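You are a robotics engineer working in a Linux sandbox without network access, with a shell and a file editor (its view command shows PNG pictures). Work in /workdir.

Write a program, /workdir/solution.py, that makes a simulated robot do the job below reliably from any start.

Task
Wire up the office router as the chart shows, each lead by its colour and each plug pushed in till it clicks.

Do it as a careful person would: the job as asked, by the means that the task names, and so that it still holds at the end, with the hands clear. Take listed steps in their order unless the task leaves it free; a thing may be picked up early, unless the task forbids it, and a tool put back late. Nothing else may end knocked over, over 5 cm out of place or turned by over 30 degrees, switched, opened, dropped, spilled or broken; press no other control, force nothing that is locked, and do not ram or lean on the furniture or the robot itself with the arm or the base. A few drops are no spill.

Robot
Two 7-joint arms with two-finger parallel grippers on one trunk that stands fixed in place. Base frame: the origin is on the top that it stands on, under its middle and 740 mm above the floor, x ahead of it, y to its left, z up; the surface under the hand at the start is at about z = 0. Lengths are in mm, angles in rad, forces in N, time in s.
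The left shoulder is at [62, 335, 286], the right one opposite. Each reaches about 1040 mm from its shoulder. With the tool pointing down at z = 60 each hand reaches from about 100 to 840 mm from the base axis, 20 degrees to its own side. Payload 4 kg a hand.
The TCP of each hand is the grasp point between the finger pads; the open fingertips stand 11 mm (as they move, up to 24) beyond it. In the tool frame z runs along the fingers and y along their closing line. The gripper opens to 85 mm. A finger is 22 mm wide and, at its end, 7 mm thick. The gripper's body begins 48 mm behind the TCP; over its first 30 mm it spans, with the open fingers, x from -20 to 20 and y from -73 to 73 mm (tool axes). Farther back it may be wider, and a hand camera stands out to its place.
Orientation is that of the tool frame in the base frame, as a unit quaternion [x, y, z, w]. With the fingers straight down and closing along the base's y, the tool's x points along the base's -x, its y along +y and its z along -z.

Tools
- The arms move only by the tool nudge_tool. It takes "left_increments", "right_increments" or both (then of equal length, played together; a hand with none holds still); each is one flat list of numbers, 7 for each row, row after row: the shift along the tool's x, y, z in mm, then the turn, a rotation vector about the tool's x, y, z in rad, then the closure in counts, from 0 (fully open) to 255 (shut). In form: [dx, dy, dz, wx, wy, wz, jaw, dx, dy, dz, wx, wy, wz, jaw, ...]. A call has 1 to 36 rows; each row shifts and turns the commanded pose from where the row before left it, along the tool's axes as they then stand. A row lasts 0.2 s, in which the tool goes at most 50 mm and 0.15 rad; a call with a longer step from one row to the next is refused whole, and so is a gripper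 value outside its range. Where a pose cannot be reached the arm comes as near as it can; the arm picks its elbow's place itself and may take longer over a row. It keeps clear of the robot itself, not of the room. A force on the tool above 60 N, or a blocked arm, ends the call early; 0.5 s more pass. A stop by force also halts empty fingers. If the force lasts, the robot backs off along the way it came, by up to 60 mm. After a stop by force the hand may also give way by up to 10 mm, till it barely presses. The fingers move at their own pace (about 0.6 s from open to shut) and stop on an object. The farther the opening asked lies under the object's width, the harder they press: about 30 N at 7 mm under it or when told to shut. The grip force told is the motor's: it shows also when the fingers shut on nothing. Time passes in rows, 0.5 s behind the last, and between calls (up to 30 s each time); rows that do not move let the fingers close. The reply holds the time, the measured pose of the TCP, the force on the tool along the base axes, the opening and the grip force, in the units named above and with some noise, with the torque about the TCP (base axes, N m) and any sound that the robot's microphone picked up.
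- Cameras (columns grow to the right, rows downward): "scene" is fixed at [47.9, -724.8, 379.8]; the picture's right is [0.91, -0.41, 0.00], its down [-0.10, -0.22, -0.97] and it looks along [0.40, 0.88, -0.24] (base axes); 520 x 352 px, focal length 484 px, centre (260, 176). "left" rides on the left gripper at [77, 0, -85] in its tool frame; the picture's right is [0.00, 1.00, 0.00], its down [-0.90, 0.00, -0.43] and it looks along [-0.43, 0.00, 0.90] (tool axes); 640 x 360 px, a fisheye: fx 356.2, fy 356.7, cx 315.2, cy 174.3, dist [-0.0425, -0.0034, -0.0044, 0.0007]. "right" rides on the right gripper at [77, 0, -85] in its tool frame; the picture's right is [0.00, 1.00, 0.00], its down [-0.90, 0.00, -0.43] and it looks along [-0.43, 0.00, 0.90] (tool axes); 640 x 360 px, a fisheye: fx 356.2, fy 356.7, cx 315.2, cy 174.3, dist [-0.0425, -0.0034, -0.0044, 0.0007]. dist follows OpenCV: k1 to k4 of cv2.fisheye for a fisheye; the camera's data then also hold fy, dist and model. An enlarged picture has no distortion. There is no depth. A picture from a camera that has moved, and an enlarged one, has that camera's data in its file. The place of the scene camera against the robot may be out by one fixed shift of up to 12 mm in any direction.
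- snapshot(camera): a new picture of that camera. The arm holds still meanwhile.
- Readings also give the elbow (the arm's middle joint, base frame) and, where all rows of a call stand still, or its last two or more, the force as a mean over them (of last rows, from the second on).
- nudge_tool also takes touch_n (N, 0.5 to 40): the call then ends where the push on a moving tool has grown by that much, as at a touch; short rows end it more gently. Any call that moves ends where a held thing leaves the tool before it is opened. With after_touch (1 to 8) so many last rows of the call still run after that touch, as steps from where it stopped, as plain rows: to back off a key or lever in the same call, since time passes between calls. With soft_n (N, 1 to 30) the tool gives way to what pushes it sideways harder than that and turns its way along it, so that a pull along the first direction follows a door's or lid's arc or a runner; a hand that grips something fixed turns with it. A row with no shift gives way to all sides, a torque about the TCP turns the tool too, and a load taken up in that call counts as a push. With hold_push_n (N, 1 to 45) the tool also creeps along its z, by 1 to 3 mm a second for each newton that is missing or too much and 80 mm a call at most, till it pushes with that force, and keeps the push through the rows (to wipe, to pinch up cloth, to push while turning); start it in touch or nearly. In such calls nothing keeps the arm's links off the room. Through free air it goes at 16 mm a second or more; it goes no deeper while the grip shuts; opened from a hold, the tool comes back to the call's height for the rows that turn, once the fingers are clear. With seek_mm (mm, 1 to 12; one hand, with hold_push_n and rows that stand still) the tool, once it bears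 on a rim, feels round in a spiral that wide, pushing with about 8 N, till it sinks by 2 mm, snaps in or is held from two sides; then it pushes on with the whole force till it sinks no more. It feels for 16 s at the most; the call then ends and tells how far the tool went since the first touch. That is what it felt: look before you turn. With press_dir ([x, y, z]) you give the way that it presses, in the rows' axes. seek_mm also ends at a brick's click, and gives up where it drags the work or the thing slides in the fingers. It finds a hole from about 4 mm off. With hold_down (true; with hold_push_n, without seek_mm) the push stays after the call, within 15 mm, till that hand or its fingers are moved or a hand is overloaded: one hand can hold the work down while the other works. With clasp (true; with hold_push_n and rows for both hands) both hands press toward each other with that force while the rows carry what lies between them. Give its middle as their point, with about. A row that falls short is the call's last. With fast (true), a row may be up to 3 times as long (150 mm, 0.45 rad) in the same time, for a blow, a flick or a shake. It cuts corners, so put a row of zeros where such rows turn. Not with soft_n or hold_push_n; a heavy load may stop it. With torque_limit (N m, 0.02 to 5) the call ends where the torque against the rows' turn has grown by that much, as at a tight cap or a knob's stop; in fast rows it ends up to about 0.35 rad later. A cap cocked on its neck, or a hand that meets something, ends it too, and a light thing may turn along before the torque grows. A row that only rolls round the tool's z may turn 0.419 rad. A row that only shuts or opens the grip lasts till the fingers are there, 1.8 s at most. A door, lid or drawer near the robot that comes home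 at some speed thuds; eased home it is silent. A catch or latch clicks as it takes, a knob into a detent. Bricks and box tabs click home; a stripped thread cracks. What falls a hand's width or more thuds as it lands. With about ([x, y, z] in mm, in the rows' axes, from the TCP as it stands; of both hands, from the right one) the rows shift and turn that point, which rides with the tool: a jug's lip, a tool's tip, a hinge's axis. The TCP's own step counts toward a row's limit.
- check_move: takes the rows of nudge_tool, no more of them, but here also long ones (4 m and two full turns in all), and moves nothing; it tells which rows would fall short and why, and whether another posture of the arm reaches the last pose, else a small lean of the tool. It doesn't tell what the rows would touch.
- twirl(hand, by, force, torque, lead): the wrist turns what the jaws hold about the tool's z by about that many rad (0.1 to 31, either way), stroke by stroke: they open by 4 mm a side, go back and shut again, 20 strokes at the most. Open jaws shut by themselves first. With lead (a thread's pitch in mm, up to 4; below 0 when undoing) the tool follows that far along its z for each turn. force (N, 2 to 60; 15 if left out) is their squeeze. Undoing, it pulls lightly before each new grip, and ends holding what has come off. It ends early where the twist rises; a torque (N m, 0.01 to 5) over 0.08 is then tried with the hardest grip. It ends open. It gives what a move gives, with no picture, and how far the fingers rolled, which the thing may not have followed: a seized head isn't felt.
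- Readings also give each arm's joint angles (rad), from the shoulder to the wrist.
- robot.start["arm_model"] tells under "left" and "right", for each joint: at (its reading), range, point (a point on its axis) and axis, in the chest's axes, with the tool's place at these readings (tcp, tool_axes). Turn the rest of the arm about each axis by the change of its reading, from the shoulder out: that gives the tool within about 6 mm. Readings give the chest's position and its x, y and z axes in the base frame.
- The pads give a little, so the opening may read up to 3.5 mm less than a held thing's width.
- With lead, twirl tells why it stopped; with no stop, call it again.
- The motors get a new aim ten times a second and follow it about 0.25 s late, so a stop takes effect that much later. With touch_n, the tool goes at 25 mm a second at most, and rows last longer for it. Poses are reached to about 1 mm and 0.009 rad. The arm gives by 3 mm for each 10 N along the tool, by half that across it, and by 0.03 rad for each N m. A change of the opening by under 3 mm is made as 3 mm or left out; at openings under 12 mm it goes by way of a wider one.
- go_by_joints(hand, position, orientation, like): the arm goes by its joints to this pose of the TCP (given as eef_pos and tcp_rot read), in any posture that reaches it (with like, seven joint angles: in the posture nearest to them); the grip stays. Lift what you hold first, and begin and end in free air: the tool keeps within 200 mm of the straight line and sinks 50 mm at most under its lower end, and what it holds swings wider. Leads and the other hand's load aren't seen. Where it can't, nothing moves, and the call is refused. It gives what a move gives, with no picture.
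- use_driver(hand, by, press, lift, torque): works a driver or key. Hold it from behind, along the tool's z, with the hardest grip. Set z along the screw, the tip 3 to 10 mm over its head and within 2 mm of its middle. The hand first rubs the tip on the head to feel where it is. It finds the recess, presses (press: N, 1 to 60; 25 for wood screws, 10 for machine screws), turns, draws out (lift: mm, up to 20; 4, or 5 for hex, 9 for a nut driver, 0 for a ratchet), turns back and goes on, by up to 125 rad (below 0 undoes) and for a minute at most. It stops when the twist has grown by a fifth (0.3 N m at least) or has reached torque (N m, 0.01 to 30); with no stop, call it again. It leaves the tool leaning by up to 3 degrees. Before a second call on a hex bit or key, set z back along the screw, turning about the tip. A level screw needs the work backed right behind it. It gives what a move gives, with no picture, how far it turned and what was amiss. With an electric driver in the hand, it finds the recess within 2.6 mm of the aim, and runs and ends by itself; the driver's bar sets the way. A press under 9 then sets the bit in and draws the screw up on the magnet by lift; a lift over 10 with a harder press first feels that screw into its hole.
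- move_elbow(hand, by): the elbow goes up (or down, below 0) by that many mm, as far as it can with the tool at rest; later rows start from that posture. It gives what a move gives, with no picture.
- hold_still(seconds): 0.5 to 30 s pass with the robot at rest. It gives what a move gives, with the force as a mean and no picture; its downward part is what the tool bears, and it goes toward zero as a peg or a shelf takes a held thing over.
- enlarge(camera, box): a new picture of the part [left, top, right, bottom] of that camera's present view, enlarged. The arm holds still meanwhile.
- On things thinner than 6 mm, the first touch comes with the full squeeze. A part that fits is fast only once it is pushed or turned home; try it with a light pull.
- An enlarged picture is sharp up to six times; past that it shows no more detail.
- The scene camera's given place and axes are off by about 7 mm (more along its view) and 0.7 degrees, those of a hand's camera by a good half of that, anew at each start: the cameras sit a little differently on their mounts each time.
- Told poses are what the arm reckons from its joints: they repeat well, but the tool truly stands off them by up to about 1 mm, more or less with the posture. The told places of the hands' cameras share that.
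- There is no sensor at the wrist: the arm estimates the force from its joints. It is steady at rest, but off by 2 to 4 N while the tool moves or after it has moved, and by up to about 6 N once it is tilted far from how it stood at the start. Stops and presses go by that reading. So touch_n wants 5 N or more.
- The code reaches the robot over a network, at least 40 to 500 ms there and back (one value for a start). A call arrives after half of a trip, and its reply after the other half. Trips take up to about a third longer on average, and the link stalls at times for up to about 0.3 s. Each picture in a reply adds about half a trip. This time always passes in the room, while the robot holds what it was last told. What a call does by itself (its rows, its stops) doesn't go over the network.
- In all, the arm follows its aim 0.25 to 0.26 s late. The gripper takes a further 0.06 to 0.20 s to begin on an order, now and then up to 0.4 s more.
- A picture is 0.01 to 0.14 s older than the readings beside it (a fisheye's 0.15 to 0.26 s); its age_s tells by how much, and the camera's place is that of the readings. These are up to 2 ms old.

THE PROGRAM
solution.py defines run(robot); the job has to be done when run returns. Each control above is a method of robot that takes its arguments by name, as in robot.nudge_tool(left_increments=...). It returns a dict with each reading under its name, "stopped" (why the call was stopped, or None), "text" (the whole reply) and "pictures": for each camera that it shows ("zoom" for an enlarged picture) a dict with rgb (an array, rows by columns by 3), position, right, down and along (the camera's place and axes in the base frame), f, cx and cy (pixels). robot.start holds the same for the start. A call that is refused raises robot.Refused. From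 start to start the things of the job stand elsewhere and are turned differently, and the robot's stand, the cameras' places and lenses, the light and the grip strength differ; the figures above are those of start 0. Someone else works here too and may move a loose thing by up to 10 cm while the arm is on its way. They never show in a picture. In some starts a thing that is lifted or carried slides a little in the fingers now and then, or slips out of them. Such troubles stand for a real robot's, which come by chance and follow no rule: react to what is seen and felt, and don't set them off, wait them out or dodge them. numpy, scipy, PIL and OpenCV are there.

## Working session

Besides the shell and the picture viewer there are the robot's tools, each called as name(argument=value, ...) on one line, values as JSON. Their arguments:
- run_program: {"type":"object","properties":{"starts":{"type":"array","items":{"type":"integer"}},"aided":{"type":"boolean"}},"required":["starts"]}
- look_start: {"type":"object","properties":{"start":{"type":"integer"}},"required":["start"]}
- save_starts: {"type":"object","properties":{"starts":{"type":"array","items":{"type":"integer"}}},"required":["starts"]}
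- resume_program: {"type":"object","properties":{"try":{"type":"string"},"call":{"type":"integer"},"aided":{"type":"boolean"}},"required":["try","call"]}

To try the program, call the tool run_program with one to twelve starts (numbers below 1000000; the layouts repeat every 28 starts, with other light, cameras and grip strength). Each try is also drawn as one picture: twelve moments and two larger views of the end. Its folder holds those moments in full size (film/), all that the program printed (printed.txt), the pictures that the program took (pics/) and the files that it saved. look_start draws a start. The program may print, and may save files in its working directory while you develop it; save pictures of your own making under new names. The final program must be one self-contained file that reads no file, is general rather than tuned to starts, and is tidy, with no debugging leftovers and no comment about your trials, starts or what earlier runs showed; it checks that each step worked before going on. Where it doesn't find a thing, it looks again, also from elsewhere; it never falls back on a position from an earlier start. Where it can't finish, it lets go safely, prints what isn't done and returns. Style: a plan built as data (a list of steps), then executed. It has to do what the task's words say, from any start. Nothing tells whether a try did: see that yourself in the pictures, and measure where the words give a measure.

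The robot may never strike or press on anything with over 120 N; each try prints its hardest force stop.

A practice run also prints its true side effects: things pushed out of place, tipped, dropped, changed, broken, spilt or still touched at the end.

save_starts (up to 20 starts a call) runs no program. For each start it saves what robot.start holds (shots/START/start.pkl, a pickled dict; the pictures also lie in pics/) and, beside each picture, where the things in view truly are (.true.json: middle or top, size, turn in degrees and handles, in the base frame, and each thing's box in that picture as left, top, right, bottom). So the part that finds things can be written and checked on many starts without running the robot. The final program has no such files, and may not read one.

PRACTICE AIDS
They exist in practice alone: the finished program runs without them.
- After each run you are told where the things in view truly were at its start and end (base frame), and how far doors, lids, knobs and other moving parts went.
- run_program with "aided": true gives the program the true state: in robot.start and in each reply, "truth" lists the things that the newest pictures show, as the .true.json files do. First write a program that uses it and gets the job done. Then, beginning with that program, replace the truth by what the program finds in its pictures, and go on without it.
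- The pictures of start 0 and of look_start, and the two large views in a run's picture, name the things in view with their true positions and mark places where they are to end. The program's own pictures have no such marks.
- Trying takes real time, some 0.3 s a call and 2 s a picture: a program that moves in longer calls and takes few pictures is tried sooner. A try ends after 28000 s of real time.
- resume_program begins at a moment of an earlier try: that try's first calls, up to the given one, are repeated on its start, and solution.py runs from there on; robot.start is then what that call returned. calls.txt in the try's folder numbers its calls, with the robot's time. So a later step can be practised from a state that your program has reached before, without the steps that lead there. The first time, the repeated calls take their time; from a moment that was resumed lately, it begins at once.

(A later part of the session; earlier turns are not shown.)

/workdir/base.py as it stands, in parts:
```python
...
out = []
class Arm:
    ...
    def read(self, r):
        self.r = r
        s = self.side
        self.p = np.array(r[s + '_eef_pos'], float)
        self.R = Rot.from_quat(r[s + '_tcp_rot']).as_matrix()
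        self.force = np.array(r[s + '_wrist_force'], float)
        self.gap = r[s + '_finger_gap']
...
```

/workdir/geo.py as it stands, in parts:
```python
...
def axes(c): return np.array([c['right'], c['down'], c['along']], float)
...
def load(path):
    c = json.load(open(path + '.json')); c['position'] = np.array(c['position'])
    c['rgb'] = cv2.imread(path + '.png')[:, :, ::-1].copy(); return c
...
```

View /workdir/v/a.png

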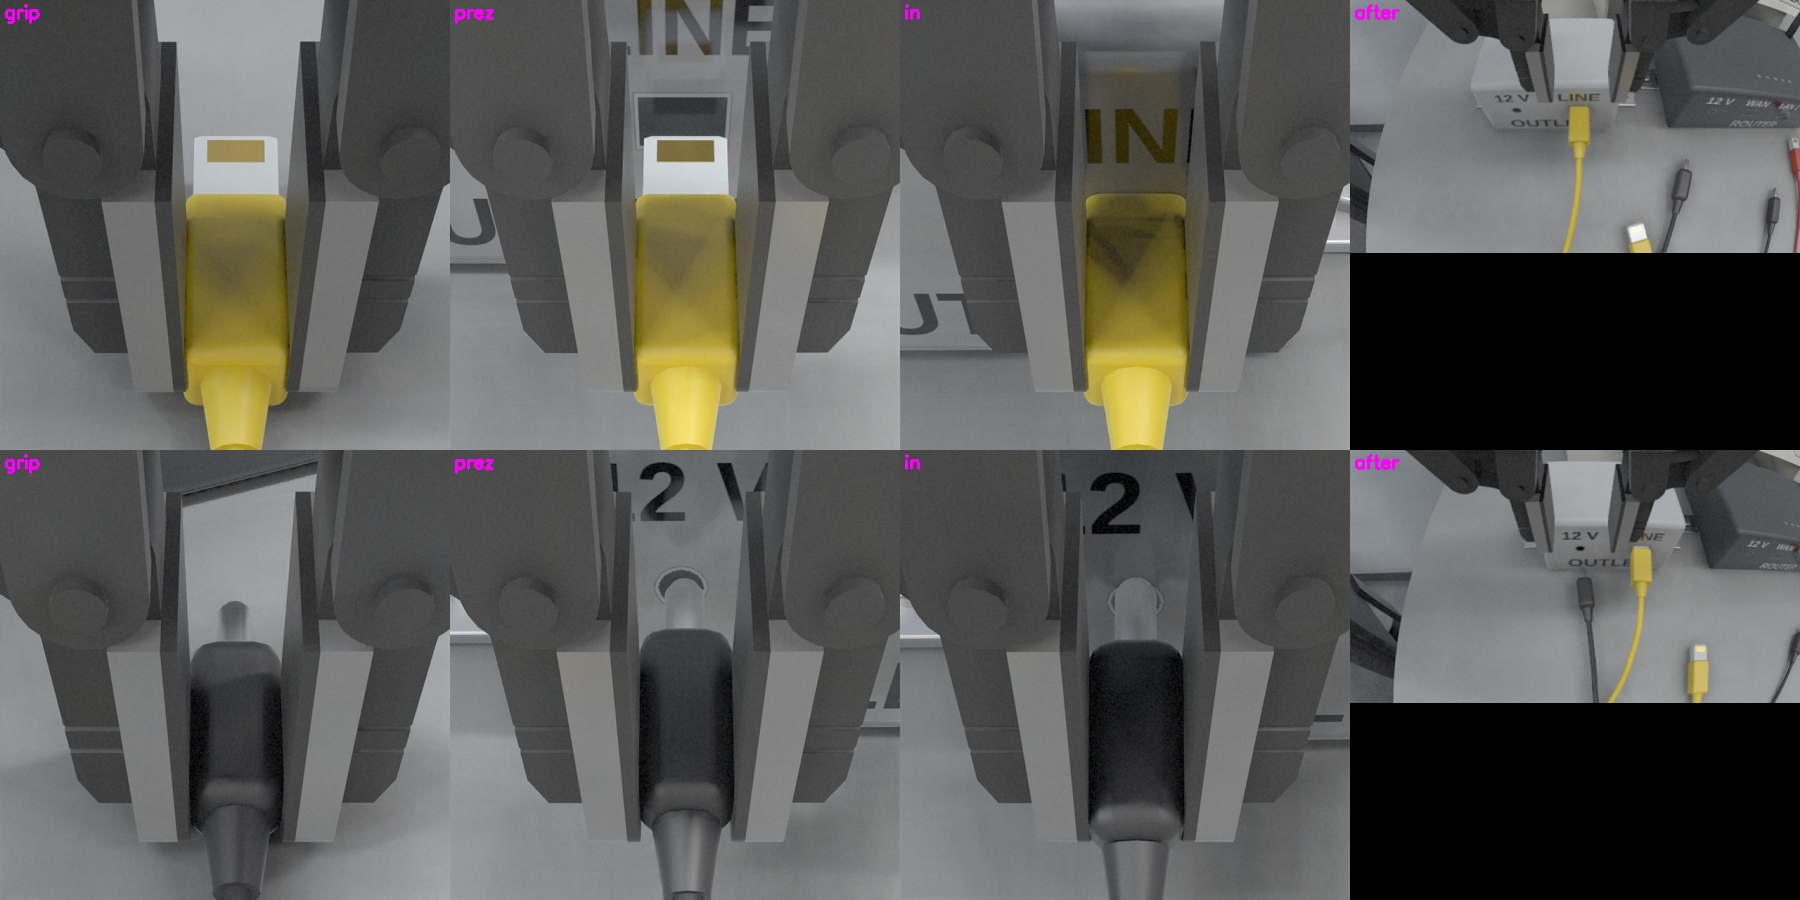

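```bash
cd /workdir; mkdir -p src; cat > src/a_geom.py <<'E'
import cv2
import numpy as np
from scipy.optimize import least_squares, minimize
from scipy.spatial.transform import Rotation

UP = np.array([0.0, 0.0, 1.0])
rad = np.radians


def heading(yaw):
    return np.array([np.cos(yaw), np.sin(yaw), 0.0])


def wrap(angle):
    return (angle + np.pi) % (2 * np.pi) - np.pi


def attitude(yaw=0.0, tilt=0.0, roll=0.0):
    """Tool axes: fingers down, camera at the rear, fingertips swung ahead by tilt."""
    return Rotation.from_euler("ZXY", [yaw, roll, -tilt]).as_matrix() @ np.diag([-1.0, 1.0, -1.0])


def sample(image, uv):
    """Bilinear values of a float image at the points uv (..., 2)."""
    flat = np.asarray(uv, np.float32).reshape(-1, 2)
    grid = np.resize(flat, (-(-len(flat) // 1024), 1024, 2))
    got = cv2.remap(image, grid, None, cv2.INTER_LINEAR, borderMode=cv2.BORDER_REPLICATE)
    return got.reshape(-1, *image.shape[2:])[:len(flat)].reshape(*uv.shape[:-1], *image.shape[2:])


def blur(image, sigma):
    return cv2.GaussianBlur(image, (0, 0), sigma)


class View:
    """A picture with its camera's place; the rows of axes are right, down and along."""

    def __init__(self, data, position, axes):
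        self.data, self.position, self.axes = data, np.asarray(position, float), np.asarray(axes, float)
        self.rgb = data["rgb"].astype(np.float32)
        self.focal = np.array([data["f"], data.get("fy", data["f"])])
        self.centre = np.array([data["cx"], data["cy"]]) - 0.5
        self.dist = data.get("dist")

    def _stretch(self, angle):
        a = angle * angle
        return 1 + a * (self.dist[0] + a * (self.dist[1] + a * (self.dist[2] + a * self.dist[3])))

    def project(self, points):
        q = (points - self.position) @ self.axes.T
        if self.dist is None:
            return self.centre + self.focal * q[..., :2] / np.maximum(q[..., 2:], 1e-3)
        off = np.maximum(np.hypot(q[..., :1], q[..., 1:2]), 1e-9)
        angle = np.arctan2(off, q[..., 2:])
        return self.centre + self.focal * q[..., :2] * angle * self._stretch(angle) / off

    def sees(self, points, margin=2):
        uv = self.project(points)
        return ((uv > margin) & (uv < np.array(self.rgb.shape[1::-1]) - 1 - margin)).all(-1)

    def at_height(self, point, z):
        """Where the line of sight through a point meets the level z."""
        return self.position + (point - self.position) * (z - self.position[2]) / (point[2] - self.position[2])


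MOUNT_PLACE = np.array([76.8, 0.0, -84.5])
MOUNT_AXES = np.array([[0, 1, 0], [-0.9026, 0, -0.4305], [-0.4305, 0, 0.9026]])


def mount(error):
    """A hand camera's place and axes in the tool frame, given its six mounting errors."""
    return MOUNT_PLACE + error[:3] @ MOUNT_AXES, Rotation.from_rotvec(error[3:]).as_matrix().T @ MOUNT_AXES


def edge_points(image, uv, normals, reach):
    """The steepest rise of the image along each normal, and how steep it is."""
    steps = np.linspace(-reach, reach, 41)
    line = uv[:, None] + steps[:, None] * normals[:, None]
    rise = sample(image, line + normals[:, None]) - sample(image, line - normals[:, None])
    peak = rise.max(1)
    weight = np.clip(rise - 0.5 * peak[:, None], 0, None) + 1e-9
    return uv + normals * ((weight * steps).sum(1) / weight.sum(1))[:, None], peak


def pad_outline(gap):
    """Points on the open finger pads' outline in the tool frame, its direction and its outer side."""
    g, tip = gap / 2, 11.3
    edges = [([-11, g, tip - 6], [-11, g, tip - 35], [0, -1, 0], 24),
             ([-6, g, tip], [6, g, tip], [0, -1, 0], 12),
             ([10.07, g + 1, tip - 2.1], [10.07, g + 6, tip - 2.1], [0, 0, 1], 12),
             ([11, g + 8, tip - 4], [11, g + 8, tip - 9], [0, 1, 0], 6)]
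    rows = [np.array([point, np.subtract(b, a), out]) * [1, side, 1]
            for side in (1, -1) for a, b, out, n in edges for point in np.linspace(a, b, n)]
    return np.moveaxis(np.array(rows), 1, 0)


def fit_mount(data, gap):
    """The camera's mounting errors from the outline of its own fingers, and the share of it that fits."""
    points, along, outward = pad_outline(gap)
    view = View(data, *mount(np.zeros(6)))
    uv = view.project(points)
    normals = (view.project(points + 0.01 * along) - uv)[:, ::-1] * [1, -1]
    normals *= np.sign(((view.project(points + 0.1 * outward) - uv) * normals).sum(1))[:, None]
    normals /= np.linalg.norm(normals, axis=1)[:, None]
    grey = view.rgb.mean(2)
    soft = np.log(blur(grey, 1.5) + 15)
    shifts = np.mgrid[-13:13.1:0.8, -13:13.1:0.8, -22:22.1:2].reshape(3, -1).T
    tried = view.project(points[::2] - (shifts @ MOUNT_AXES)[:, None])
    contrast = sample(soft, tried + 3 * normals[::2]) - sample(soft, tried - 3 * normals[::2])
    error = np.r_[shifts[np.clip(contrast, -0.3, 0.5).mean(1).argmax()], 0, 0, 0]

    def outline(e):
        view.position, view.axes = mount(e)
        return view.project(points)

    for reach in (5, 3, 3):
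        found, strength = edge_points(blur(grey, 0.6), outline(error), normals, reach)
        good = (strength > 6) & view.sees(points)

        def misfit(e):
            return np.r_[((outline(e) - found) * normals).sum(1)[good] / 0.4, e / [5, 5, 8, 0.005, 0.005, 0.005]]

        error = least_squares(misfit, error, loss="cauchy", x_scale=[1, 1, 1, 0.01, 0.01, 0.01]).x
    return error, (np.abs(misfit(error)[:-6]) < 1.5).sum() / len(points)
E
cat > src/b_dev.py <<'E'
SOCKET_Z = 36.0
LABEL_WIDTH = {"12 V": 24.8, "LINE": 27.5, "WAN": 28.8, "LAN": 24.5, "LAN 1": 33.9, "LAN 2": 33.9}
# Each device's front: its width and height, the width of its printed name, the grey levels of
# face, socket rim and print, and how far each socket lies to the left of the middle.
DEVICES = {
    "OUTLET": dict(width=104, height=64, name=64.8, greys=(1.0, 0.75, 0.0), sockets={"12 V": 23, "LINE": -23}),
    "ROUTER": dict(width=200, height=64, name=68.3, greys=(0.1, 0.8, 1.0),
                   sockets={"12 V": 68, "WAN": 25, "LAN 1": -25, "LAN 2": -68}),
    "WI-FI": dict(width=80, height=120, name=40.1, greys=(1.0, 0.75, 0.0), sockets={"LAN": 0}),
    "PHONE": dict(width=120, height=90, name=56.9, greys=(0.4, 0.8, 1.0), sockets={"LAN": 30}),
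}
FRONT_TOP, FRONT_BOTTOM = 60, 5


def lettering(text, width, height):
    """Bold capitals that fill a box of that many pixels."""
    glyphs = []
    for letter in text:
        canvas = np.zeros((140, 140), np.uint8)
        cv2.putText(canvas, letter, (20, 110), cv2.FONT_HERSHEY_SIMPLEX, 4, 255, 19)
        x, _, w, _ = cv2.boundingRect(canvas)
        w = 12 if letter == " " else w
        wide = {"I": 20, "-": 36, "1": 66, "2": 66, "L": 70, "E": 76, "F": 70, "T": 80, "P": 78, "W": 130, " ": 24}
        glyphs += [cv2.resize(canvas[12:116, x:x + w], (wide.get(letter, 90), 104)), np.zeros((104, 11), np.uint8)]
    word = np.hstack(glyphs[:-1]).astype(np.float32) / 255
    return cv2.resize(word, (round(width), round(height)), interpolation=cv2.INTER_AREA)


def draw_front(name, scale):
    """What a device's front looks like from ahead, in pixels of 1 / scale mm."""
    device, fine = DEVICES[name], 8
    face, rim, ink = device["greys"]
    half = device["width"] // 2 - 4
    left, up = np.meshgrid(half - (np.arange(2 * half * fine) + 0.5) / fine,
                           FRONT_TOP - (np.arange((FRONT_TOP - FRONT_BOTTOM) * fine) + 0.5) / fine)
    image = np.full(left.shape, face, np.float32)
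    words = [(name, 0, 14.4, device["name"], 11.5)]
    for label, at in device["sockets"].items():
        words.append((label, at, 51.8, LABEL_WIDTH[label], 8.6))
        dy, dz = np.abs(left - at), np.abs(up - SOCKET_Z)
        outside = np.hypot(dy, dz) - 3.3 if label == "12 V" else np.maximum(dy - 6.4, dz - 4.5)
        image[outside < 0.65] = rim
        image[outside < 0] = 0
    for text, at, z, width, height in words:
        word = lettering(text, width * fine, height * fine)
        row, col = round((FRONT_TOP - z - height / 2) * fine), round((half - at - width / 2) * fine)
        image[row:row + word.shape[0], col:col + word.shape[1]] += word * (ink - face)
    return cv2.resize(image, None, fx=scale / fine, fy=scale / fine, interpolation=cv2.INTER_AREA)


def front_grid(pose, shape, scale):
    """The base-frame points of a front's pixels; pose is x, y and yaw of its middle."""
    rows, cols = np.indices(shape)
    left, z = (shape[1] / 2 - cols - 0.5) / scale, FRONT_TOP - (rows + 0.5) / scale
    return np.array([pose[0], pose[1], 0]) + left[..., None] * heading(pose[2] + np.pi / 2) + z[..., None] * UP


def detail(image, scale):
    return blur(image, 0.5 * scale) - blur(image, 4.0 * scale)


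def likeness(a, b):
    a, b = a - a.mean(), b - b.mean()
    return float((a * b).sum() / np.sqrt((a * a).sum() * (b * b).sum() + 1e-9))


def find_devices(view, names):
    """Search a picture for the devices' fronts: name -> (likeness, pose)."""
    grey, slack, reach = view.rgb.mean(2), 8, 330
    templates = {name: blur(detail(draw_front(name, 1), 1), 0.8) for name in names}
    best = {}
    for yaw in rad([0, -8, 8]):
        for x in np.arange(view.position[0] + 80, view.position[0] + 270, 10):
            grid = front_grid((x, view.position[1], yaw), (FRONT_TOP - FRONT_BOTTOM + 2 * slack, 2 * reach), 1) + slack * UP
            strip = blur(detail(sample(grey, view.project(grid)), 1), 0.5)
            for name, template in templates.items():
                _, score, _, (col, row) = cv2.minMaxLoc(cv2.matchTemplate(strip, template, cv2.TM_CCOEFF_NORMED))
                if score > best.get(name, (0,))[0]:
                    h, w = template.shape
                    middle = grid[row:row + h, col:col + w].mean((0, 1))
                    best[name] = score, np.r_[view.at_height(middle, (FRONT_TOP + FRONT_BOTTOM) / 2)[:2], yaw]
    found = {}
    for name, (_, pose) in best.items():
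        template = detail(draw_front(name, 2), 2)

        def unlike(p):
            return -likeness(detail(sample(grey, view.project(front_grid(p, template.shape, 2))), 2), template)

        fit = minimize(unlike, pose, method="Nelder-Mead",
                       options=dict(initial_simplex=pose + np.diag([1, 1, 0.05, 0])[:, :3], xatol=0.02, fatol=1e-4))
        found[name] = -fit.fun, fit.x
    return found
E
cat > t4.py <<'E'
exec(open('src/a_geom.py').read()+open('src/b_dev.py').read())
import pickle,time
np.set_printoptions(precision=2, suppress=True, linewidth=200)
def world(c,err,off=0):
    A=np.array([c['right'],c['down'],c['along']]); R=A.T@MOUNT_AXES; p=c['position']-R@MOUNT_PLACE
    mp,mA=mount(err); return View(c,p+R@mp,mA@R.T)
for run in ('005_start0','005_start3','005_start18'):
    o=pickle.load(open(f'runs/{run}/out.pkl','rb'))
    for h in ('left','right'):
        e=[e for e in o if e['side']==h and e['tag']=='fing'][0]
        t=time.time(); err,q=fit_mount(e['r']['pictures']['zoom'],85.2); print(run,h,err*[1,1,1,57,57,57],q,time.time()-t)
        V=[e['r']['pictures'][h] for e in o if e['side']==h and e['tag']=='view']
        for i in (1,4,5):
            v=world(V[i],err); t=time.time(); f=find_devices(v,DEVICES)
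            print('  ',v.position,*[f'{k} {s:.2f} {p*[1,1,57.3]}' for k,(s,p) in f.items()],round(time.time()-t,1))
Z=pickle.load(open('Z7.pkl','rb')); import geo
ims=[]
for c,(n,y) in zip([Z[1],Z[2],Z[3],Z[4],Z[5]],(('OUTLET',270.5),('ROUTER',70.3),('ROUTER',70.3),('WI-FI',-119.6),('PHONE',-269.5))):
    T=draw_front(n,4); g=front_grid((444.6,y,0),T.shape,4)
    im=sample(c['rgb'].astype(np.float32).mean(2),geo.project(c,g)); im=im/im.max()
    ims.append(np.pad(np.dstack([im,im,T])*255,((0,0),(0,800-T.shape[1]),(0,0))))
cv2.imwrite('v/a.png',np.hstack([np.vstack(ims[:3]),np.vstack(ims[3:]+[ims[0]*0])]))
E
python3 t4.py
```

```text
005_start0 left [ 1.39  1.88 10.39  0.28  0.05  0.07] 0.8518518518518519 0.3070235252380371
   [287.86 -98.63 212.53] OUTLET 0.37 [443.67 -99.69   3.16] ROUTER 0.82 [444.99  69.02   0.03] WI-FI 0.84 [ 444.96 -120.73    0.26] PHONE 0.86 [ 445.1  -271.47   -0.04] 1.7
   [282.73  61.29 168.16] OUTLET 0.88 [445.25 269.06   0.09] ROUTER 0.88 [445.13  69.02   0.08] WI-FI 0.85 [ 445.24 -120.59   -0.76] PHONE 0.30 [445.31  61.79  -0.47] 1.2
   [269.51 200.78 225.15] OUTLET 0.79 [445.23 268.79  -0.36] ROUTER 0.50 [444.95  69.38  -0.07] WI-FI 0.44 [445.01 247.5    0.15] PHONE 0.28 [549.14 198.72   4.66] 1.2
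005_start0 right [ 0.44 -0.76 -4.58  0.1  -0.07  0.06] 0.8425925925925926 0.19498014450073242
   [277.44 101.65 222.4 ] OUTLET 0.84 [443.38 269.87  -0.  ] ROUTER 0.81 [443.88  70.99   0.17] WI-FI 0.78 [ 444.11 -117.64   -0.24] PHONE 0.30 [444.15  63.46  -0.05] 1.2
   [270.78 -58.56 176.31] OUTLET 0.38 [447.57 -98.19  -7.9 ] ROUTER 0.83 [444.72  70.2    0.09] WI-FI 0.86 [ 444.81 -119.23   -0.18] PHONE 0.82 [ 445.22 -269.56    0.15] 1.3
   [ 260.64 -199.97  238.31] OUTLET 0.29 [447.66 -99.51  -8.19] ROUTER 0.31 [444.74  28.25   0.54] WI-FI 0.65 [ 444.36 -119.5     1.14] PHONE 0.77 [ 444.63 -269.68    0.09] 1.2
005_start3 left [-3.63  1.77 -3.49 -0.13 -0.24  0.1 ] 0.8148148148148148 0.20481610298156738
   [ 277.91 -103.44  223.36] OUTLET 0.34 [ 444.   -148.24   -2.01] ROUTER 0.82 [443.25  19.41  -0.02] WI-FI 0.77 [ 443.44 -169.44   -0.2 ] PHONE 0.84 [ 443.75 -319.24    0.23] 1.2
   [272.63  55.86 177.48] OUTLET 0.89 [443.41 219.22   0.13] ROUTER 0.87 [443.64  19.99   0.21] WI-FI 0.84 [ 443.93 -168.48   -0.4 ] PHONE 0.32 [443.8   12.55  -0.02] 1.1
   [263.4  196.07 238.52] OUTLET 0.89 [443.94 219.6    0.07] ROUTER 0.74 [444.04  20.5    0.28] WI-FI 0.42 [443.94 198.25   1.01] PHONE 0.35 [501.67 261.1    5.87] 1.1
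005_start3 right [ 2.3   1.13 -3.   -0.26  0.25  0.14] 0.8425925925925926 0.20522689819335938
   [279.78 103.21 222.59] OUTLET 0.83 [445.71 219.6   -0.18] ROUTER 0.84 [445.51  20.43   0.07] WI-FI 0.78 [ 445.25 -167.89   -0.46] PHONE 0.33 [445.5   12.83  -0.49] 1.2
   [273.7  -56.69 176.47] OUTLET 0.80 [445.36 219.91   0.02] ROUTER 0.86 [445.04  20.08  -0.17] WI-FI 0.85 [ 444.82 -168.7    -0.42] PHONE 0.83 [ 445.01 -318.47    0.12] 1.3
   [ 264.12 -197.68  238.38] OUTLET 0.34 [ 444.37 -148.63    2.26] ROUTER 0.74 [445.66  19.93  -0.05] WI-FI 0.85 [ 445.36 -169.68    1.  ] PHONE 0.32 [446.38  12.28   1.72] 1.3
005_start18 left [2.44 0.74 3.04 0.13 0.04 0.17] 0.8611111111111112 0.20067977905273438
   [281.47 -97.47 217.94] OUTLET 0.37 [ 444.89 -147.17   -2.64] ROUTER 0.79 [443.56  20.24   0.05] WI-FI 0.83 [ 444.07 -168.46   -0.99] PHONE 0.71 [ 445.14 -318.28    0.59] 1.1
   [278.23  62.84 173.35] OUTLET 0.86 [443.83 220.12   0.24] ROUTER 0.85 [444.58  20.94   0.42] WI-FI 0.77 [ 445.29 -167.39   -0.07] PHONE 0.32 [444.74  13.39  -0.43] 1.0
   [264.27 202.25 231.18] OUTLET 0.86 [443.85 220.55   0.23] ROUTER 0.56 [444.82  21.87   0.45] WI-FI 0.42 [443.92 199.22   3.74] PHONE 0.28 [445.13  13.87  -0.13] 1.0
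005_start18 right [-1.79  0.02 -0.85  0.44 -0.39  0.03] 0.8518518518518519 0.18949651718139648
   [278.73  97.61 220.71] OUTLET 0.84 [444.48 218.04  -0.03] ROUTER 0.84 [444.94  18.93   0.21] WI-FI 0.80 [ 445.27 -169.97   -0.42] PHONE 0.30 [444.96  11.37  -0.3 ] 1.1
   [273.96 -62.59 174.26] OUTLET 0.70 [444.34 217.98  -0.06] ROUTER 0.88 [444.55  18.67   0.09] WI-FI 0.85 [ 444.79 -170.31   -0.3 ] PHONE 0.83 [ 445.31 -320.54    0.24] 1.1
   [ 262.95 -202.79  235.07] OUTLET 0.36 [ 442.92 -149.99    2.8 ] ROUTER 0.73 [443.92  18.15  -0.03] WI-FI 0.84 [ 444.1  -170.92    1.42] PHONE 0.32 [444.74  10.36   2.22] 1.1[ WARN:0@23.352] global loadsave.cpp:1063 imwrite_ Unsupported depth image for selected encoder is fallbacked to CV_8U.
```

View /workdir/v/a.png

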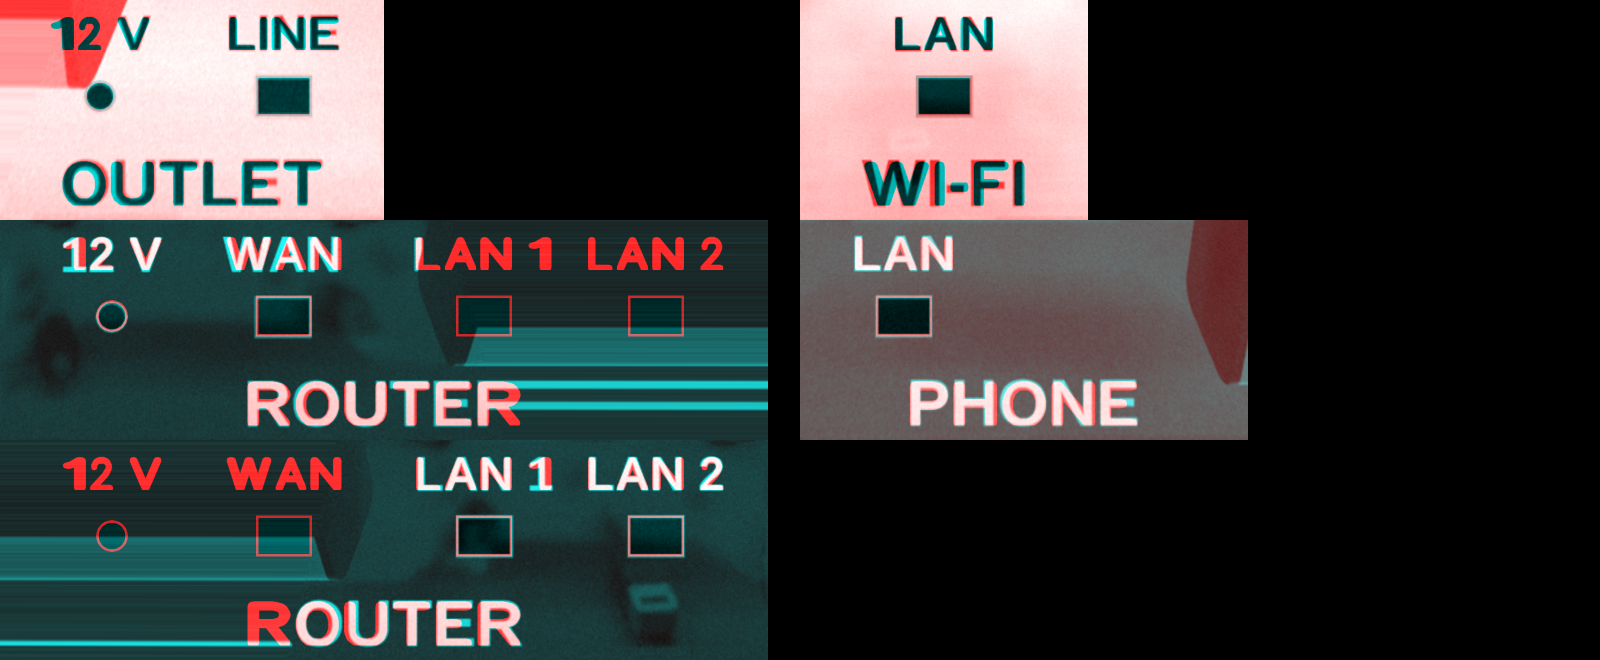

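```bash
cd /workdir; cat > src/c_hand.py <<'E'
SHOULDER = np.array([62.0, 335.0, 286.0])
WRIST_BEHIND = 310.0


class Hand:
    """One arm: keeps the pose it was last told to take, and its camera's true mount."""

    def __init__(self, robot, side):
        self.robot, self.side, self.sign = robot, side, 1 if side == "left" else -1
        self.jaw, self.mount_error = 0, np.zeros(6)
        self._read(robot.start)
        self.aim, self.aim_axes = self.place, self.axes

    def _read(self, reply):
        self.place = np.array(reply[self.side + "_eef_pos"], float)
        self.axes = Rotation.from_quat(reply[self.side + "_tcp_rot"]).as_matrix()
        self.force = np.array(reply.get(self.side + "_mean force", reply[self.side + "_wrist_force"]), float)
        self.gap = reply[self.side + "_finger_gap"]
        self.heard = str(reply.get("heard") or "")

    def rows(self, stations, step=40.0, turn=0.12):
        """Straight runs through the stations (place, axes), as rows of increments."""
        rows, place, axes = [], self.aim, self.aim_axes
        for goal, goal_axes in stations:
            spin = Rotation.from_matrix(axes.T @ goal_axes).as_rotvec()
            n = max(1, int(np.ceil(max(np.linalg.norm(goal - place) / step, np.linalg.norm(spin) / turn))))
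            for i in range(n):
                now = axes @ Rotation.from_rotvec(spin * i / n).as_matrix()
                rows.append([*(now.T @ (goal - place) / n), *(spin / n), self.jaw])
            place, axes = goal, goal_axes
        return rows

    def move(self, place=None, axes=None, opening=None, step=40.0, turn=0.12, rest=0, **options):
        """Go straight to a pose; False if the arm was stopped or fell short."""
        place = self.aim if place is None else np.array(place, float)
        axes = self.aim_axes if axes is None else axes
        if opening is not None:
            self.jaw = int(round(255 * (1 - opening / 85.0)))
        rows = self.rows([(place, axes)], step, turn) + [[0] * 6 + [self.jaw]] * rest
        for first in range(0, len(rows), 36):
            flat = [float(v) for row in rows[first:first + 36] for v in row]
            reply = self.robot.nudge_tool(**{self.side + "_increments": flat}, **options)
            self._read(reply)
            if reply["stopped"] or "out of reach" in reply["text"]:
                log('   stop', self.side, place, self.place, self.force, reply["stopped"], [l for l in reply["text"].split('\n') if 'out of reach' in l])
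                self.aim = self.place
                if not np.allclose(axes, self.aim_axes) or not reply["stopped"]:
                    self.aim_axes = self.axes
                return False
        self.aim, self.aim_axes = place, axes
        return True

    def settle(self, across, tolerance=0.35):
        """Trim the arm's own error along the given directions."""
        goal = self.aim
        for _ in range(4):
            error = across.T @ across @ (goal - self.place)
            if np.linalg.norm(error) < tolerance:
                break
            self.aim = goal - 0.8 * error
            self.move(goal)

    def picture(self, box=None):
        if box is None:
            reply = self.robot.snapshot(camera=self.side)
        else:
            reply = self.robot.enlarge(camera=self.side, box=[int(v) for v in box])
        self.truth = reply.get('truth')
        return reply["pictures"][self.side if box is None else "zoom"]

    def look(self, box=None, tag=''):
        """A picture with the camera's true place; the tool's axes come finer from it than from the readings."""
        data = self.picture(box)
        self.axes = np.array([data["right"], data["down"], data["along"]]).T @ MOUNT_AXES
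        place, axes = mount(self.mount_error)
        keep(dict(tag=tag, side=self.side, data=data, place=self.place, axes=self.axes, err=self.mount_error, gap=self.gap, truth=self.truth))
        return View(data, self.place + self.axes @ place, axes @ self.axes.T)

    def box_round(self, point, size):
        """The square of the camera's picture that holds a point in its middle."""
        place, axes = mount(self.mount_error)
        view = View(self.robot.start["pictures"][self.side], self.place + self.axes @ place, axes @ self.axes.T)
        u, v = np.clip(view.project(np.asarray(point, float)), size / 2, np.array(view.rgb.shape[1::-1]) - size / 2)
        return [u - size / 2, v - size / 2, u + size / 2, v + size / 2]

    def strain(self, place, axes):
        """How far the wrist would be outside its easy range from the shoulder; below 0 is inside."""
        span = np.linalg.norm(place - WRIST_BEHIND * axes[:, 2] - SHOULDER * [1, self.sign, 1])
        return max(252 - span, span - 700)
E
cat > src/z_dbg.py <<'E'
import pickle, atexit
np.set_printoptions(precision=1, suppress=True, linewidth=220)
KEPT = []
def keep(e): KEPT.append(e)
def log(*a): print(*a)
def dump(): pickle.dump(KEPT, open('out.pkl', 'wb'))
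E
cat > exp1.py <<'E'
CHART = [("black", ("OUTLET", "12 V"), ("ROUTER", "12 V")), ("yellow", ("OUTLET", "LINE"), ("ROUTER", "WAN")),
         ("blue", ("ROUTER", "LAN 1"), ("WI-FI", "LAN")), ("red", ("ROUTER", "LAN 2"), ("PHONE", "LAN"))]
def park(h):
    h.move([h.aim[0], h.aim[1], max(h.aim[2], 200)])
    h.move([280, h.sign * 480, 450], attitude(h.sign * rad(45)))
def run(robot):
    try: work(robot)
    finally: dump()
def tp(h, colour):
    return [(np.array(t['centre'], float), rad(t['yaw'] + 90), t['tilt']) for t in h.truth if t['name'] == colour + ' plug']
def work(robot):
    L, R = Hand(robot, 'left'), Hand(robot, 'right')
    dev = {}
    R.move([280, -480, 450], attitude(rad(-45)))
    for h in (L, R):
        h.move([270, h.sign * 80, 200], attitude(0, rad(-25)), rest=1)
        h.mount_error, q = fit_mount(h.picture([140, 0, 500, 360]), h.gap); log(h.side, h.mount_error * [1, 1, 1, 57, 57, 57], q)
        dev[h.side] = {}
        for y in (200, 30, -180):
            h.move([380, h.sign * y, 150], attitude(0, rad(15)), rest=2)
            for k, v in find_devices(h.look(tag='dev'), DEVICES).items():
                if v[0] > dev[h.side].get(k, (.6,))[0]: dev[h.side][k] = v
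        log(dev[h.side])
        park(h)
    active = None
    def use(h):
        nonlocal active
        if active is not None and active is not h: park(active)
        active = h
    def survey(h, y):
        use(h); h.move([h.aim[0], h.aim[1], max(h.aim[2], 130)]); h.move([340, y, 260], attitude(0, rad(-8)), opening=85, rest=1); h.look(tag='survey')
    for colour, *socks in CHART:
        pos = {}
        for s in 'left', 'right':
            for d, l in socks:
                if d in dev[s]:
                    p = dev[s][d][1]; pos[s, d, l] = np.array([p[0], p[1], SOCKET_Z]) + heading(p[2] + np.pi / 2) * DEVICES[d]['sockets'][l]
        h = L if colour in ('black', 'yellow') else R
        survey(h, 130 * h.sign)
        P = sorted(tp(h, colour), key=lambda t: -t[0][1])
        S = [pos[h.side, d, l] for d, l in socks]
        order = (0, 1) if np.linalg.norm(S[0] - P[1][0]) < np.linalg.norm(S[1] - P[0][0]) else (1, 0)
        for n, k in enumerate(order):
            if n:
                survey(h, 130 * h.sign); P[k] = [t for t in tp(h, colour) if t[0][2] < 20][0]
            c, yaw, _ = P[k]; d, l = socks[k]
            tilt = rad(13) if d in ('WI-FI', 'PHONE') else 0
            A = attitude(yaw, tilt); a = heading(yaw)
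            g = c * [1, 1, 0] - 2.5 * a + UP * (2.3 + 9 * np.sin(tilt)) - 24 * A[:, 2]
            if h.strain(g, A) > 0: h = L if h is R else R
            use(h); s = pos[h.side, d, l]
            log(colour, d, l, h.side, c, np.degrees(yaw), s)
            h.move([h.aim[0], h.aim[1], max(h.aim[2], 130)])
            h.move(g + 100 * UP, A, opening=25)
            h.move(g + 40 * UP - 25 * a, opening=50, rest=1); h.look(h.box_round(c, 220), tag='hover')
            c2 = min(tp(h, colour), key=lambda t: np.linalg.norm(t[0] - c))
            if np.linalg.norm(c2[0] - c) > 2:
                log('MOVED', c2); c, yaw, _ = c2; A = attitude(yaw, tilt); a = heading(yaw)
                g = c * [1, 1, 0] - 2.5 * a + UP * (2.3 + 9 * np.sin(tilt)) - 24 * A[:, 2]
            h.move(g + 25 * UP, A, opening=25); h.move(g, step=5, touch_n=8)
            h.move(opening=0); h.look(h.box_round(c, 180), tag='grip')
            c, yaw, _ = min(tp(h, colour), key=lambda t: np.linalg.norm(t[0] - c))
            tip = h.axes.T @ (np.r_[c[:2], 6.5] + a * (23 if colour == 'black' else 25) - h.place); tip[1] = 0
            log('  grip', h.gap, tip, h.force)
            B = attitude(0, tilt); q = s - B @ tip; X = heading(0)
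            h.move(h.aim + 50 * UP, step=20); h.move(q - 45 * X + 20 * UP, B, step=20, turn=.08); h.move(q - 45 * X, rest=1)
            h.look(h.box_round(h.place + B @ tip - 25 * X, 180), tag='held')
            log('  held', h.gap, h.force, [(t[0] - h.place - B @ tip + 24 * X, round(np.degrees(t[1])), t[2]) for t in tp(h, colour) if np.linalg.norm(t[0] - h.place) < 50])
            for dz in (0, 2, -2):
                h.move(q - 4 * X + dz * UP, step=15); h.move(q - 2 * X + dz * UP); h.settle(np.eye(3)[1:]); p0 = h.place - q; f0 = h.force
                h.move(q + 13 * X + dz * UP, step=3, touch_n=10); log('  peck', dz, p0, h.place - q, h.force, h.heard)
                if (h.place - q)[0] > 3: break
                h.move(h.place - 4 * X)
            else:
                log('FAILED'); h.move(opening=25); h.move(h.aim + 60 * UP); continue
            for i in range(12):
                if h.heard or h.force[0] < -30: break
                h.move(h.aim + 3.5 * X + np.clip((h.force - f0) * [0, .25, .15], -1, 1)); log('    push', h.place - q, h.force, h.heard)
            home = h.place
            h.move(home); h.aim = h.place; h.move(home - 3 * X, rest=2); log('    pull', h.place - q, h.force, h.heard)
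            h.move(h.aim + 2.5 * X); h.move(opening=23); h.move(h.aim + 50 * UP - 8 * X, step=20)
    survey(R, -130); survey(L, 130)
E
cat src/a_geom.py src/z_dbg.py src/b_dev.py src/c_hand.py exp1.py > solution.py
```

```text
(no output)
```

run_program(starts=[0,7], aided=true)

```text
start 0: the program ran to its end; ended at 276 s after 267 calls; force stops 0; side effects: none; picture: runs/009_start0/film.png
truly, at the start (base frame, mm): black lead middle [265.0, 150.0, 3.0]; black plug middle [392.0, 164.0, 7.0], turned -110.0 degrees; black plug middle [356.0, 61.0, 7.0], turned -110.0 degrees; yellow lead middle [220.0, 257.0, 4.0]; yellow plug middle [337.0, 315.0, 7.0], turned -87.0 degrees; yellow plug middle [339.0, 204.0, 7.0], turned -90.0 degrees; blue lead middle [256.0, -74.0, 3.0]; blue plug middle [389.0, -48.0, 7.0], turned -97.0 degrees; blue plug middle [354.0, -145.0, 7.0], turned -103.0 degrees; red lead middle [283.0, -37.0, 4.0]; red plug middle [405.0, 2.0, 7.0], turned -96.0 degrees; red plug middle [393.0, -107.0, 7.0], turned -98.0 degrees; chart middle [659.0, 102.0, 170.0], turned -85.0 degrees
truly, at the end (base frame, mm): black lead middle [321.0, 201.0, 18.0]; black plug middle [431.0, 293.0, 36.0], turned -90.0 degrees; black plug middle [431.0, 138.0, 36.0], turned -90.0 degrees; yellow lead middle [320.0, 184.0, 19.0]; yellow plug middle [433.0, 247.0, 36.0], turned -90.0 degrees; yellow plug middle [433.0, 95.0, 36.0], turned -90.0 degrees; blue lead middle [348.0, -110.0, 18.0]; blue plug middle [432.0, 44.0, 36.0], turned -85.0 degrees; blue plug middle [428.0, -176.0, 7.0], turned -71.0 degrees; red lead middle [318.0, -76.0, 10.0]; red plug middle [433.0, 2.0, 36.0], turned -90.0 degrees; red plug middle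 [415.0, -207.0, 7.0], turned -126.0 degrees; chart middle [659.0, 102.0, 170.0], turned -85.0 degrees; three keycap middle [286.0, -506.0, 6.0], turned -79.0 degrees; divide keycap middle [338.0, -506.0, 6.0], turned -81.0 degrees
topped in row 5 (right hand): the force on the tool changed by as much as was asked; the commanded pose now lies on the row's line, as far along as the tool got []
  peck 0 [-3.1  0.4 -0.4] [ 8.1 -0.5 -0.2] [-0.4 -2.5  0.4] 
    push [ 8.1 -0.3 -0.3] [-5.9 -2.   1.9] 
    push [ 8.8 -0.2  0. ] [-9.6 -1.1  2.2] 
    push [ 9.9 -0.6  0.1] [-13.9  -0.2   3.4] 
    push [13.8 -0.1  0.1] [-12.6  -0.9   1.1] snap
    pull [13.4 -0.1 -0.3] [ 4.  -2.8 -3.2] 
blue ROUTER LAN 1 right [388. -47.   7.] -21.0 [444.7  44.3  36. ]
  grip 13.9 [-27.4   0.   19.9] [ 0.6 -0.3 -0.4]
  held 13.9 [ 2.2 -2.4 -0.3] [(array([-1.4,  0.3,  0.1]), 0, 90)]
  peck 0 [-1.5 -0.1  0.3] [ 8.   0.4 -0. ] [-7.8 -2.4 -0.8] 
    push [ 8.9  0.6 -0. ] [-12.4  -2.5   2.7] 
    push [9.7 0.6 0.1] [-16.2  -3.1   1.4] 
    push [13.7  0.6 -0.1] [-14.3  -1.4   1.2] snap
    pull [13.2  0.6 -0.5] [ 4.4  1.6 -4.1] 
red ROUTER LAN 2 right [405.   2.   7.] -6.000000000000001 [444.8   1.3  36. ]
  grip 13.9 [-27.2   0.   20.5] [ 1.1 -1.1 -1.4]
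  held 13.9 [ 1.9 -1.3 -1.3] [(array([-0.7,  0.2,  0.1]), 0, 90)]
   stop right [430.6   1.3  56.5] [425.7   1.7  56.3] [ 0.6 -0.3 -1.2] stopped in row 5 (right hand): the force on the tool changed by as much as was asked; the commanded pose now lies on the row's line, as far along as the tool got []
  peck 0 [-1.2 -0.1  0. ] [ 8.1  0.4 -0.2] [ 0.6 -0.3 -1.2] 
    push [ 8.1  0.2 -0.1] [-4.1  0.3 -0.4] 
    push [8.3 0.2 0. ] [-9.  -0.2  1.1] 
    push [9.3 0.4 0.1] [-12.2  -1.7   2.4] 
    push [13.6  0.4  0.1] [-12.4  -0.3   2.1] snap
    pull [13.2  0.4 -0.2] [ 4.3  1.1 -5. ] 
red PHONE LAN right [ 393. -106.    7.] -11.0 [ 444.1 -240.7   36. ]
  grip 13.9 [-26.2   0.   28.8] [ 1.1 -1.7 -1.5]
  held 13.9 [1.  1.7 0.1] [(array([-3.5,  0.6, -6.4]), 0, 51)]
   stop right [ 425.1 -240.7   58.2] [ 419.  -241.    57.6] [-0.6  1.3 -1.4] stopped in row 5 (right hand): the force on the tool changed by as much as was asked; the commanded pose now lies on the row's line, as far along as the tool got []
  peck 0 [-1.5  0.2  0.1] [ 6.9 -0.3 -0.6] [-0.6  1.3 -1.4] 
    push [ 7.1  0.2 -0.3] [-5.6  0.2  0.6] 
    push [ 7.6  0.3 -1.1] [-10.9   0.8   2.2] 
    push [10.7  0.2 -0.4] [-10.7  -0.9   2.6] 
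    push [13.9  0.3 -0.3] [-13.4  -0.6   2.8] 
    push [14.2  0.2 -0.2] [-17.1   0.5   2.6] 
    push [14.4  0.1 -0.2] [-22.9   0.3   4.8] 
    push [14.7  0.1 -0. ] [-28.    1.    4.4] 
    push [14.9  0.1  0.1] [-33.1   0.9   6.3] 
    pull [13.   0.1  0.9] [-1.5  0.9 -1.5]

start 7: the program ran to its end; ended at 312 s after 281 calls; force stops 0; side effects: none; picture: runs/009_start7/film.png
truly, at the start (base frame, mm): black lead middle [276.0, 43.0, 3.0]; black plug middle [396.0, 56.0, 7.0], turned -105.0 degrees; black plug middle [385.0, 2.0, 7.0], turned -91.0 degrees; yellow lead middle [292.0, 172.0, 3.0]; yellow plug middle [385.0, 263.0, 7.0], turned -71.0 degrees; yellow plug middle [420.0, 159.0, 7.0], turned -73.0 degrees; blue lead middle [265.0, -326.0, 3.0]; blue plug middle [371.0, -252.0, 7.0], turned -80.0 degrees; blue plug middle [390.0, -360.0, 7.0], turned -80.0 degrees; red lead middle [289.0, -81.0, 3.0]; red plug middle [412.0, -39.0, 7.0], turned -96.0 degrees; red plug middle [399.0, -148.0, 7.0], turned -96.0 degrees; chart middle [663.0, 22.0, 170.0], turned -90.0 degrees; volume knob middle [395.0, -556.0, 8.0], turned 0.0 degrees; divide keycap middle [338.0, -556.0, 6.0], turned -81.0 degrees; three keycap middle [286.0, -556.0, 6.0], turned -79.0 degrees
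truly, at the end (base frame, mm): black lead middle [346.0, 165.0, 22.0]; black plug middle [429.0, 243.0, 37.0], turned -89.0 degrees; black plug middle [431.0, 87.0, 36.0], turned -88.0 degrees; yellow lead middle [323.0, 143.0, 19.0]; yellow plug middle [433.0, 197.0, 36.0], turned -90.0 degrees; yellow plug middle [433.0, 45.0, 36.0], turned -90.0 degrees; blue lead middle [352.0, -52.0, 32.0]; blue plug middle [431.0, -7.0, 35.0], turned -85.0 degrees; blue plug middle [433.0, -170.0, 36.0], turned -90.0 degrees; red lead middle [293.0, -44.0, 3.0]; red plug middle [401.0, -27.0, 7.0], turned -124.0 degrees; red plug middle [399.0, -147.0, 7.0], turned -111.0 degrees; chart middle [663.0, 22.0, 170.0], turned -90.0 degrees; three keycap middle [286.0, -556.0, 6.0], turned -79.0 degrees; divide keycap middle [338.0, -556.0, 6.0], turned -81.0 degrees
stopped in row 4 (right hand): the force on the tool changed by as much as was asked; the commanded pose now lies on the row's line, as far along as the tool got []
  peck 0 [-1.7  0.1  0.3] [ 0.7 -0.4 -0.3] [0.2 0.1 0.6] 
   stop right [430.   -3.9  58.7] [423.   -4.9  57.5] [-1.6 -1.3 -0.9] stopped in row 5 (right hand): the force on the tool changed by as much as was asked; the commanded pose now lies on the row's line, as far along as the tool got []
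  peck 2 [-2.5  0.1  2.3] [ 6.  -1.   0.8] [-1.6 -1.3 -0.9] 
    push [ 6.2 -0.9  0.9] [-6.2 -2.5  0. ] 
    push [ 6.4 -1.   1. ] [-11.   -3.3   1.5] 
    push [ 7.  -0.8  1.4] [-16.9  -3.6   2.6] 
    push [ 7.2 -1.2  1.1] [-20.9  -2.5   3. ] 
    push [ 7.5 -1.2  1.3] [-24.5  -2.6   2.4] 
    push [ 9.2 -1.1  1.2] [-27.8  -1.7   2.9] 
    push [16.2 -1.3  0.7] [-23.5  -0.2  -1.3] snap
    pull [15.9 -1.2  0.3] [ 1.9 -1.1 -5.8] 
red ROUTER LAN 2 right [400. -27.   7.] -34.0 [445.7 -46.9  36. ]
   stop right [397.9 -25.6  26.3] [397.2 -24.4  51.8] [-3.2 -1.2  4.3] stopped in row 3 (right hand): the force on the tool changed by as much as was asked; the commanded pose now lies on the row's line, as far along as the tool got []
  grip 0.0 [-28.7   0.   44.4] [-0.2 -0.5  1.6]
  held 0.0 [ 1.6 -0.3  0.4] []
  peck 0 [-0.5 -0.3 -0.1] [14.3  0.1  0. ] [ 0.2 -0.7  0.9] 
    push [16.4  0.7 -0.2] [-1.6 -0.2  2.2] 
    push [16.5  0.7 -0.1] [-7.3 -1.2  3.5] 
    push [16.6  0.7 -0.1] [-14.   -1.5   5.3] 
    push [16.8  0.8  0. ] [-18.9  -2.6   5.8] 
    push [16.9  0.7  0.1] [-23.8  -2.8   6.8] 
    push [16.8  0.9  0.4] [-28.8  -3.1   6.1] 
    push [17.   0.9  0.5] [-33.8  -3.    5.4] 
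    pull [16.4  0.6  0.8] [ 0.4 -0.2  0.9] 
red PHONE LAN right [401. -27.   7.] -34.0 [ 446.5 -289.7   36. ]
   stop right [394.5 -22.6  27.7] [394.9 -15.4  57.4] [-2.  -0.4  5.6] stopped in row 3 (right hand): the force on the tool changed by as much as was asked; the commanded pose now lies on the row's line, as far along as the tool got []
  grip 0.0 [-23.6   0.   56.7] [0.1 0.6 3.2]
  held 0.0 [-0.4 -0.4  0.7] []
  peck 0 [ 0.8 -0.1  0.7] [15.8  0.5  0.2] [0.5 0.  0.2] 
    push [19.8  0.5  0.5] [0.8 0.6 0.3] 
    push [21.5  0.9  0.1] [-2.4  0.8  0.8] 
    push [21.7  1.   0.2] [-7.3  1.1  1.7] 
    push [21.8  1.   0.3] [-14.    0.4   4.5] 
    push [22.   1.1  0.5] [-19.4  -0.8   5. ] 
    push [22.3  1.1  0.6] [-24.6  -0.1   5.1] 
    push [22.5  1.1  0.7] [-30.4  -0.9   8.1] 
    pull [21.6  1.5  0.1] [-1.1 -0.3 -1.5]
```

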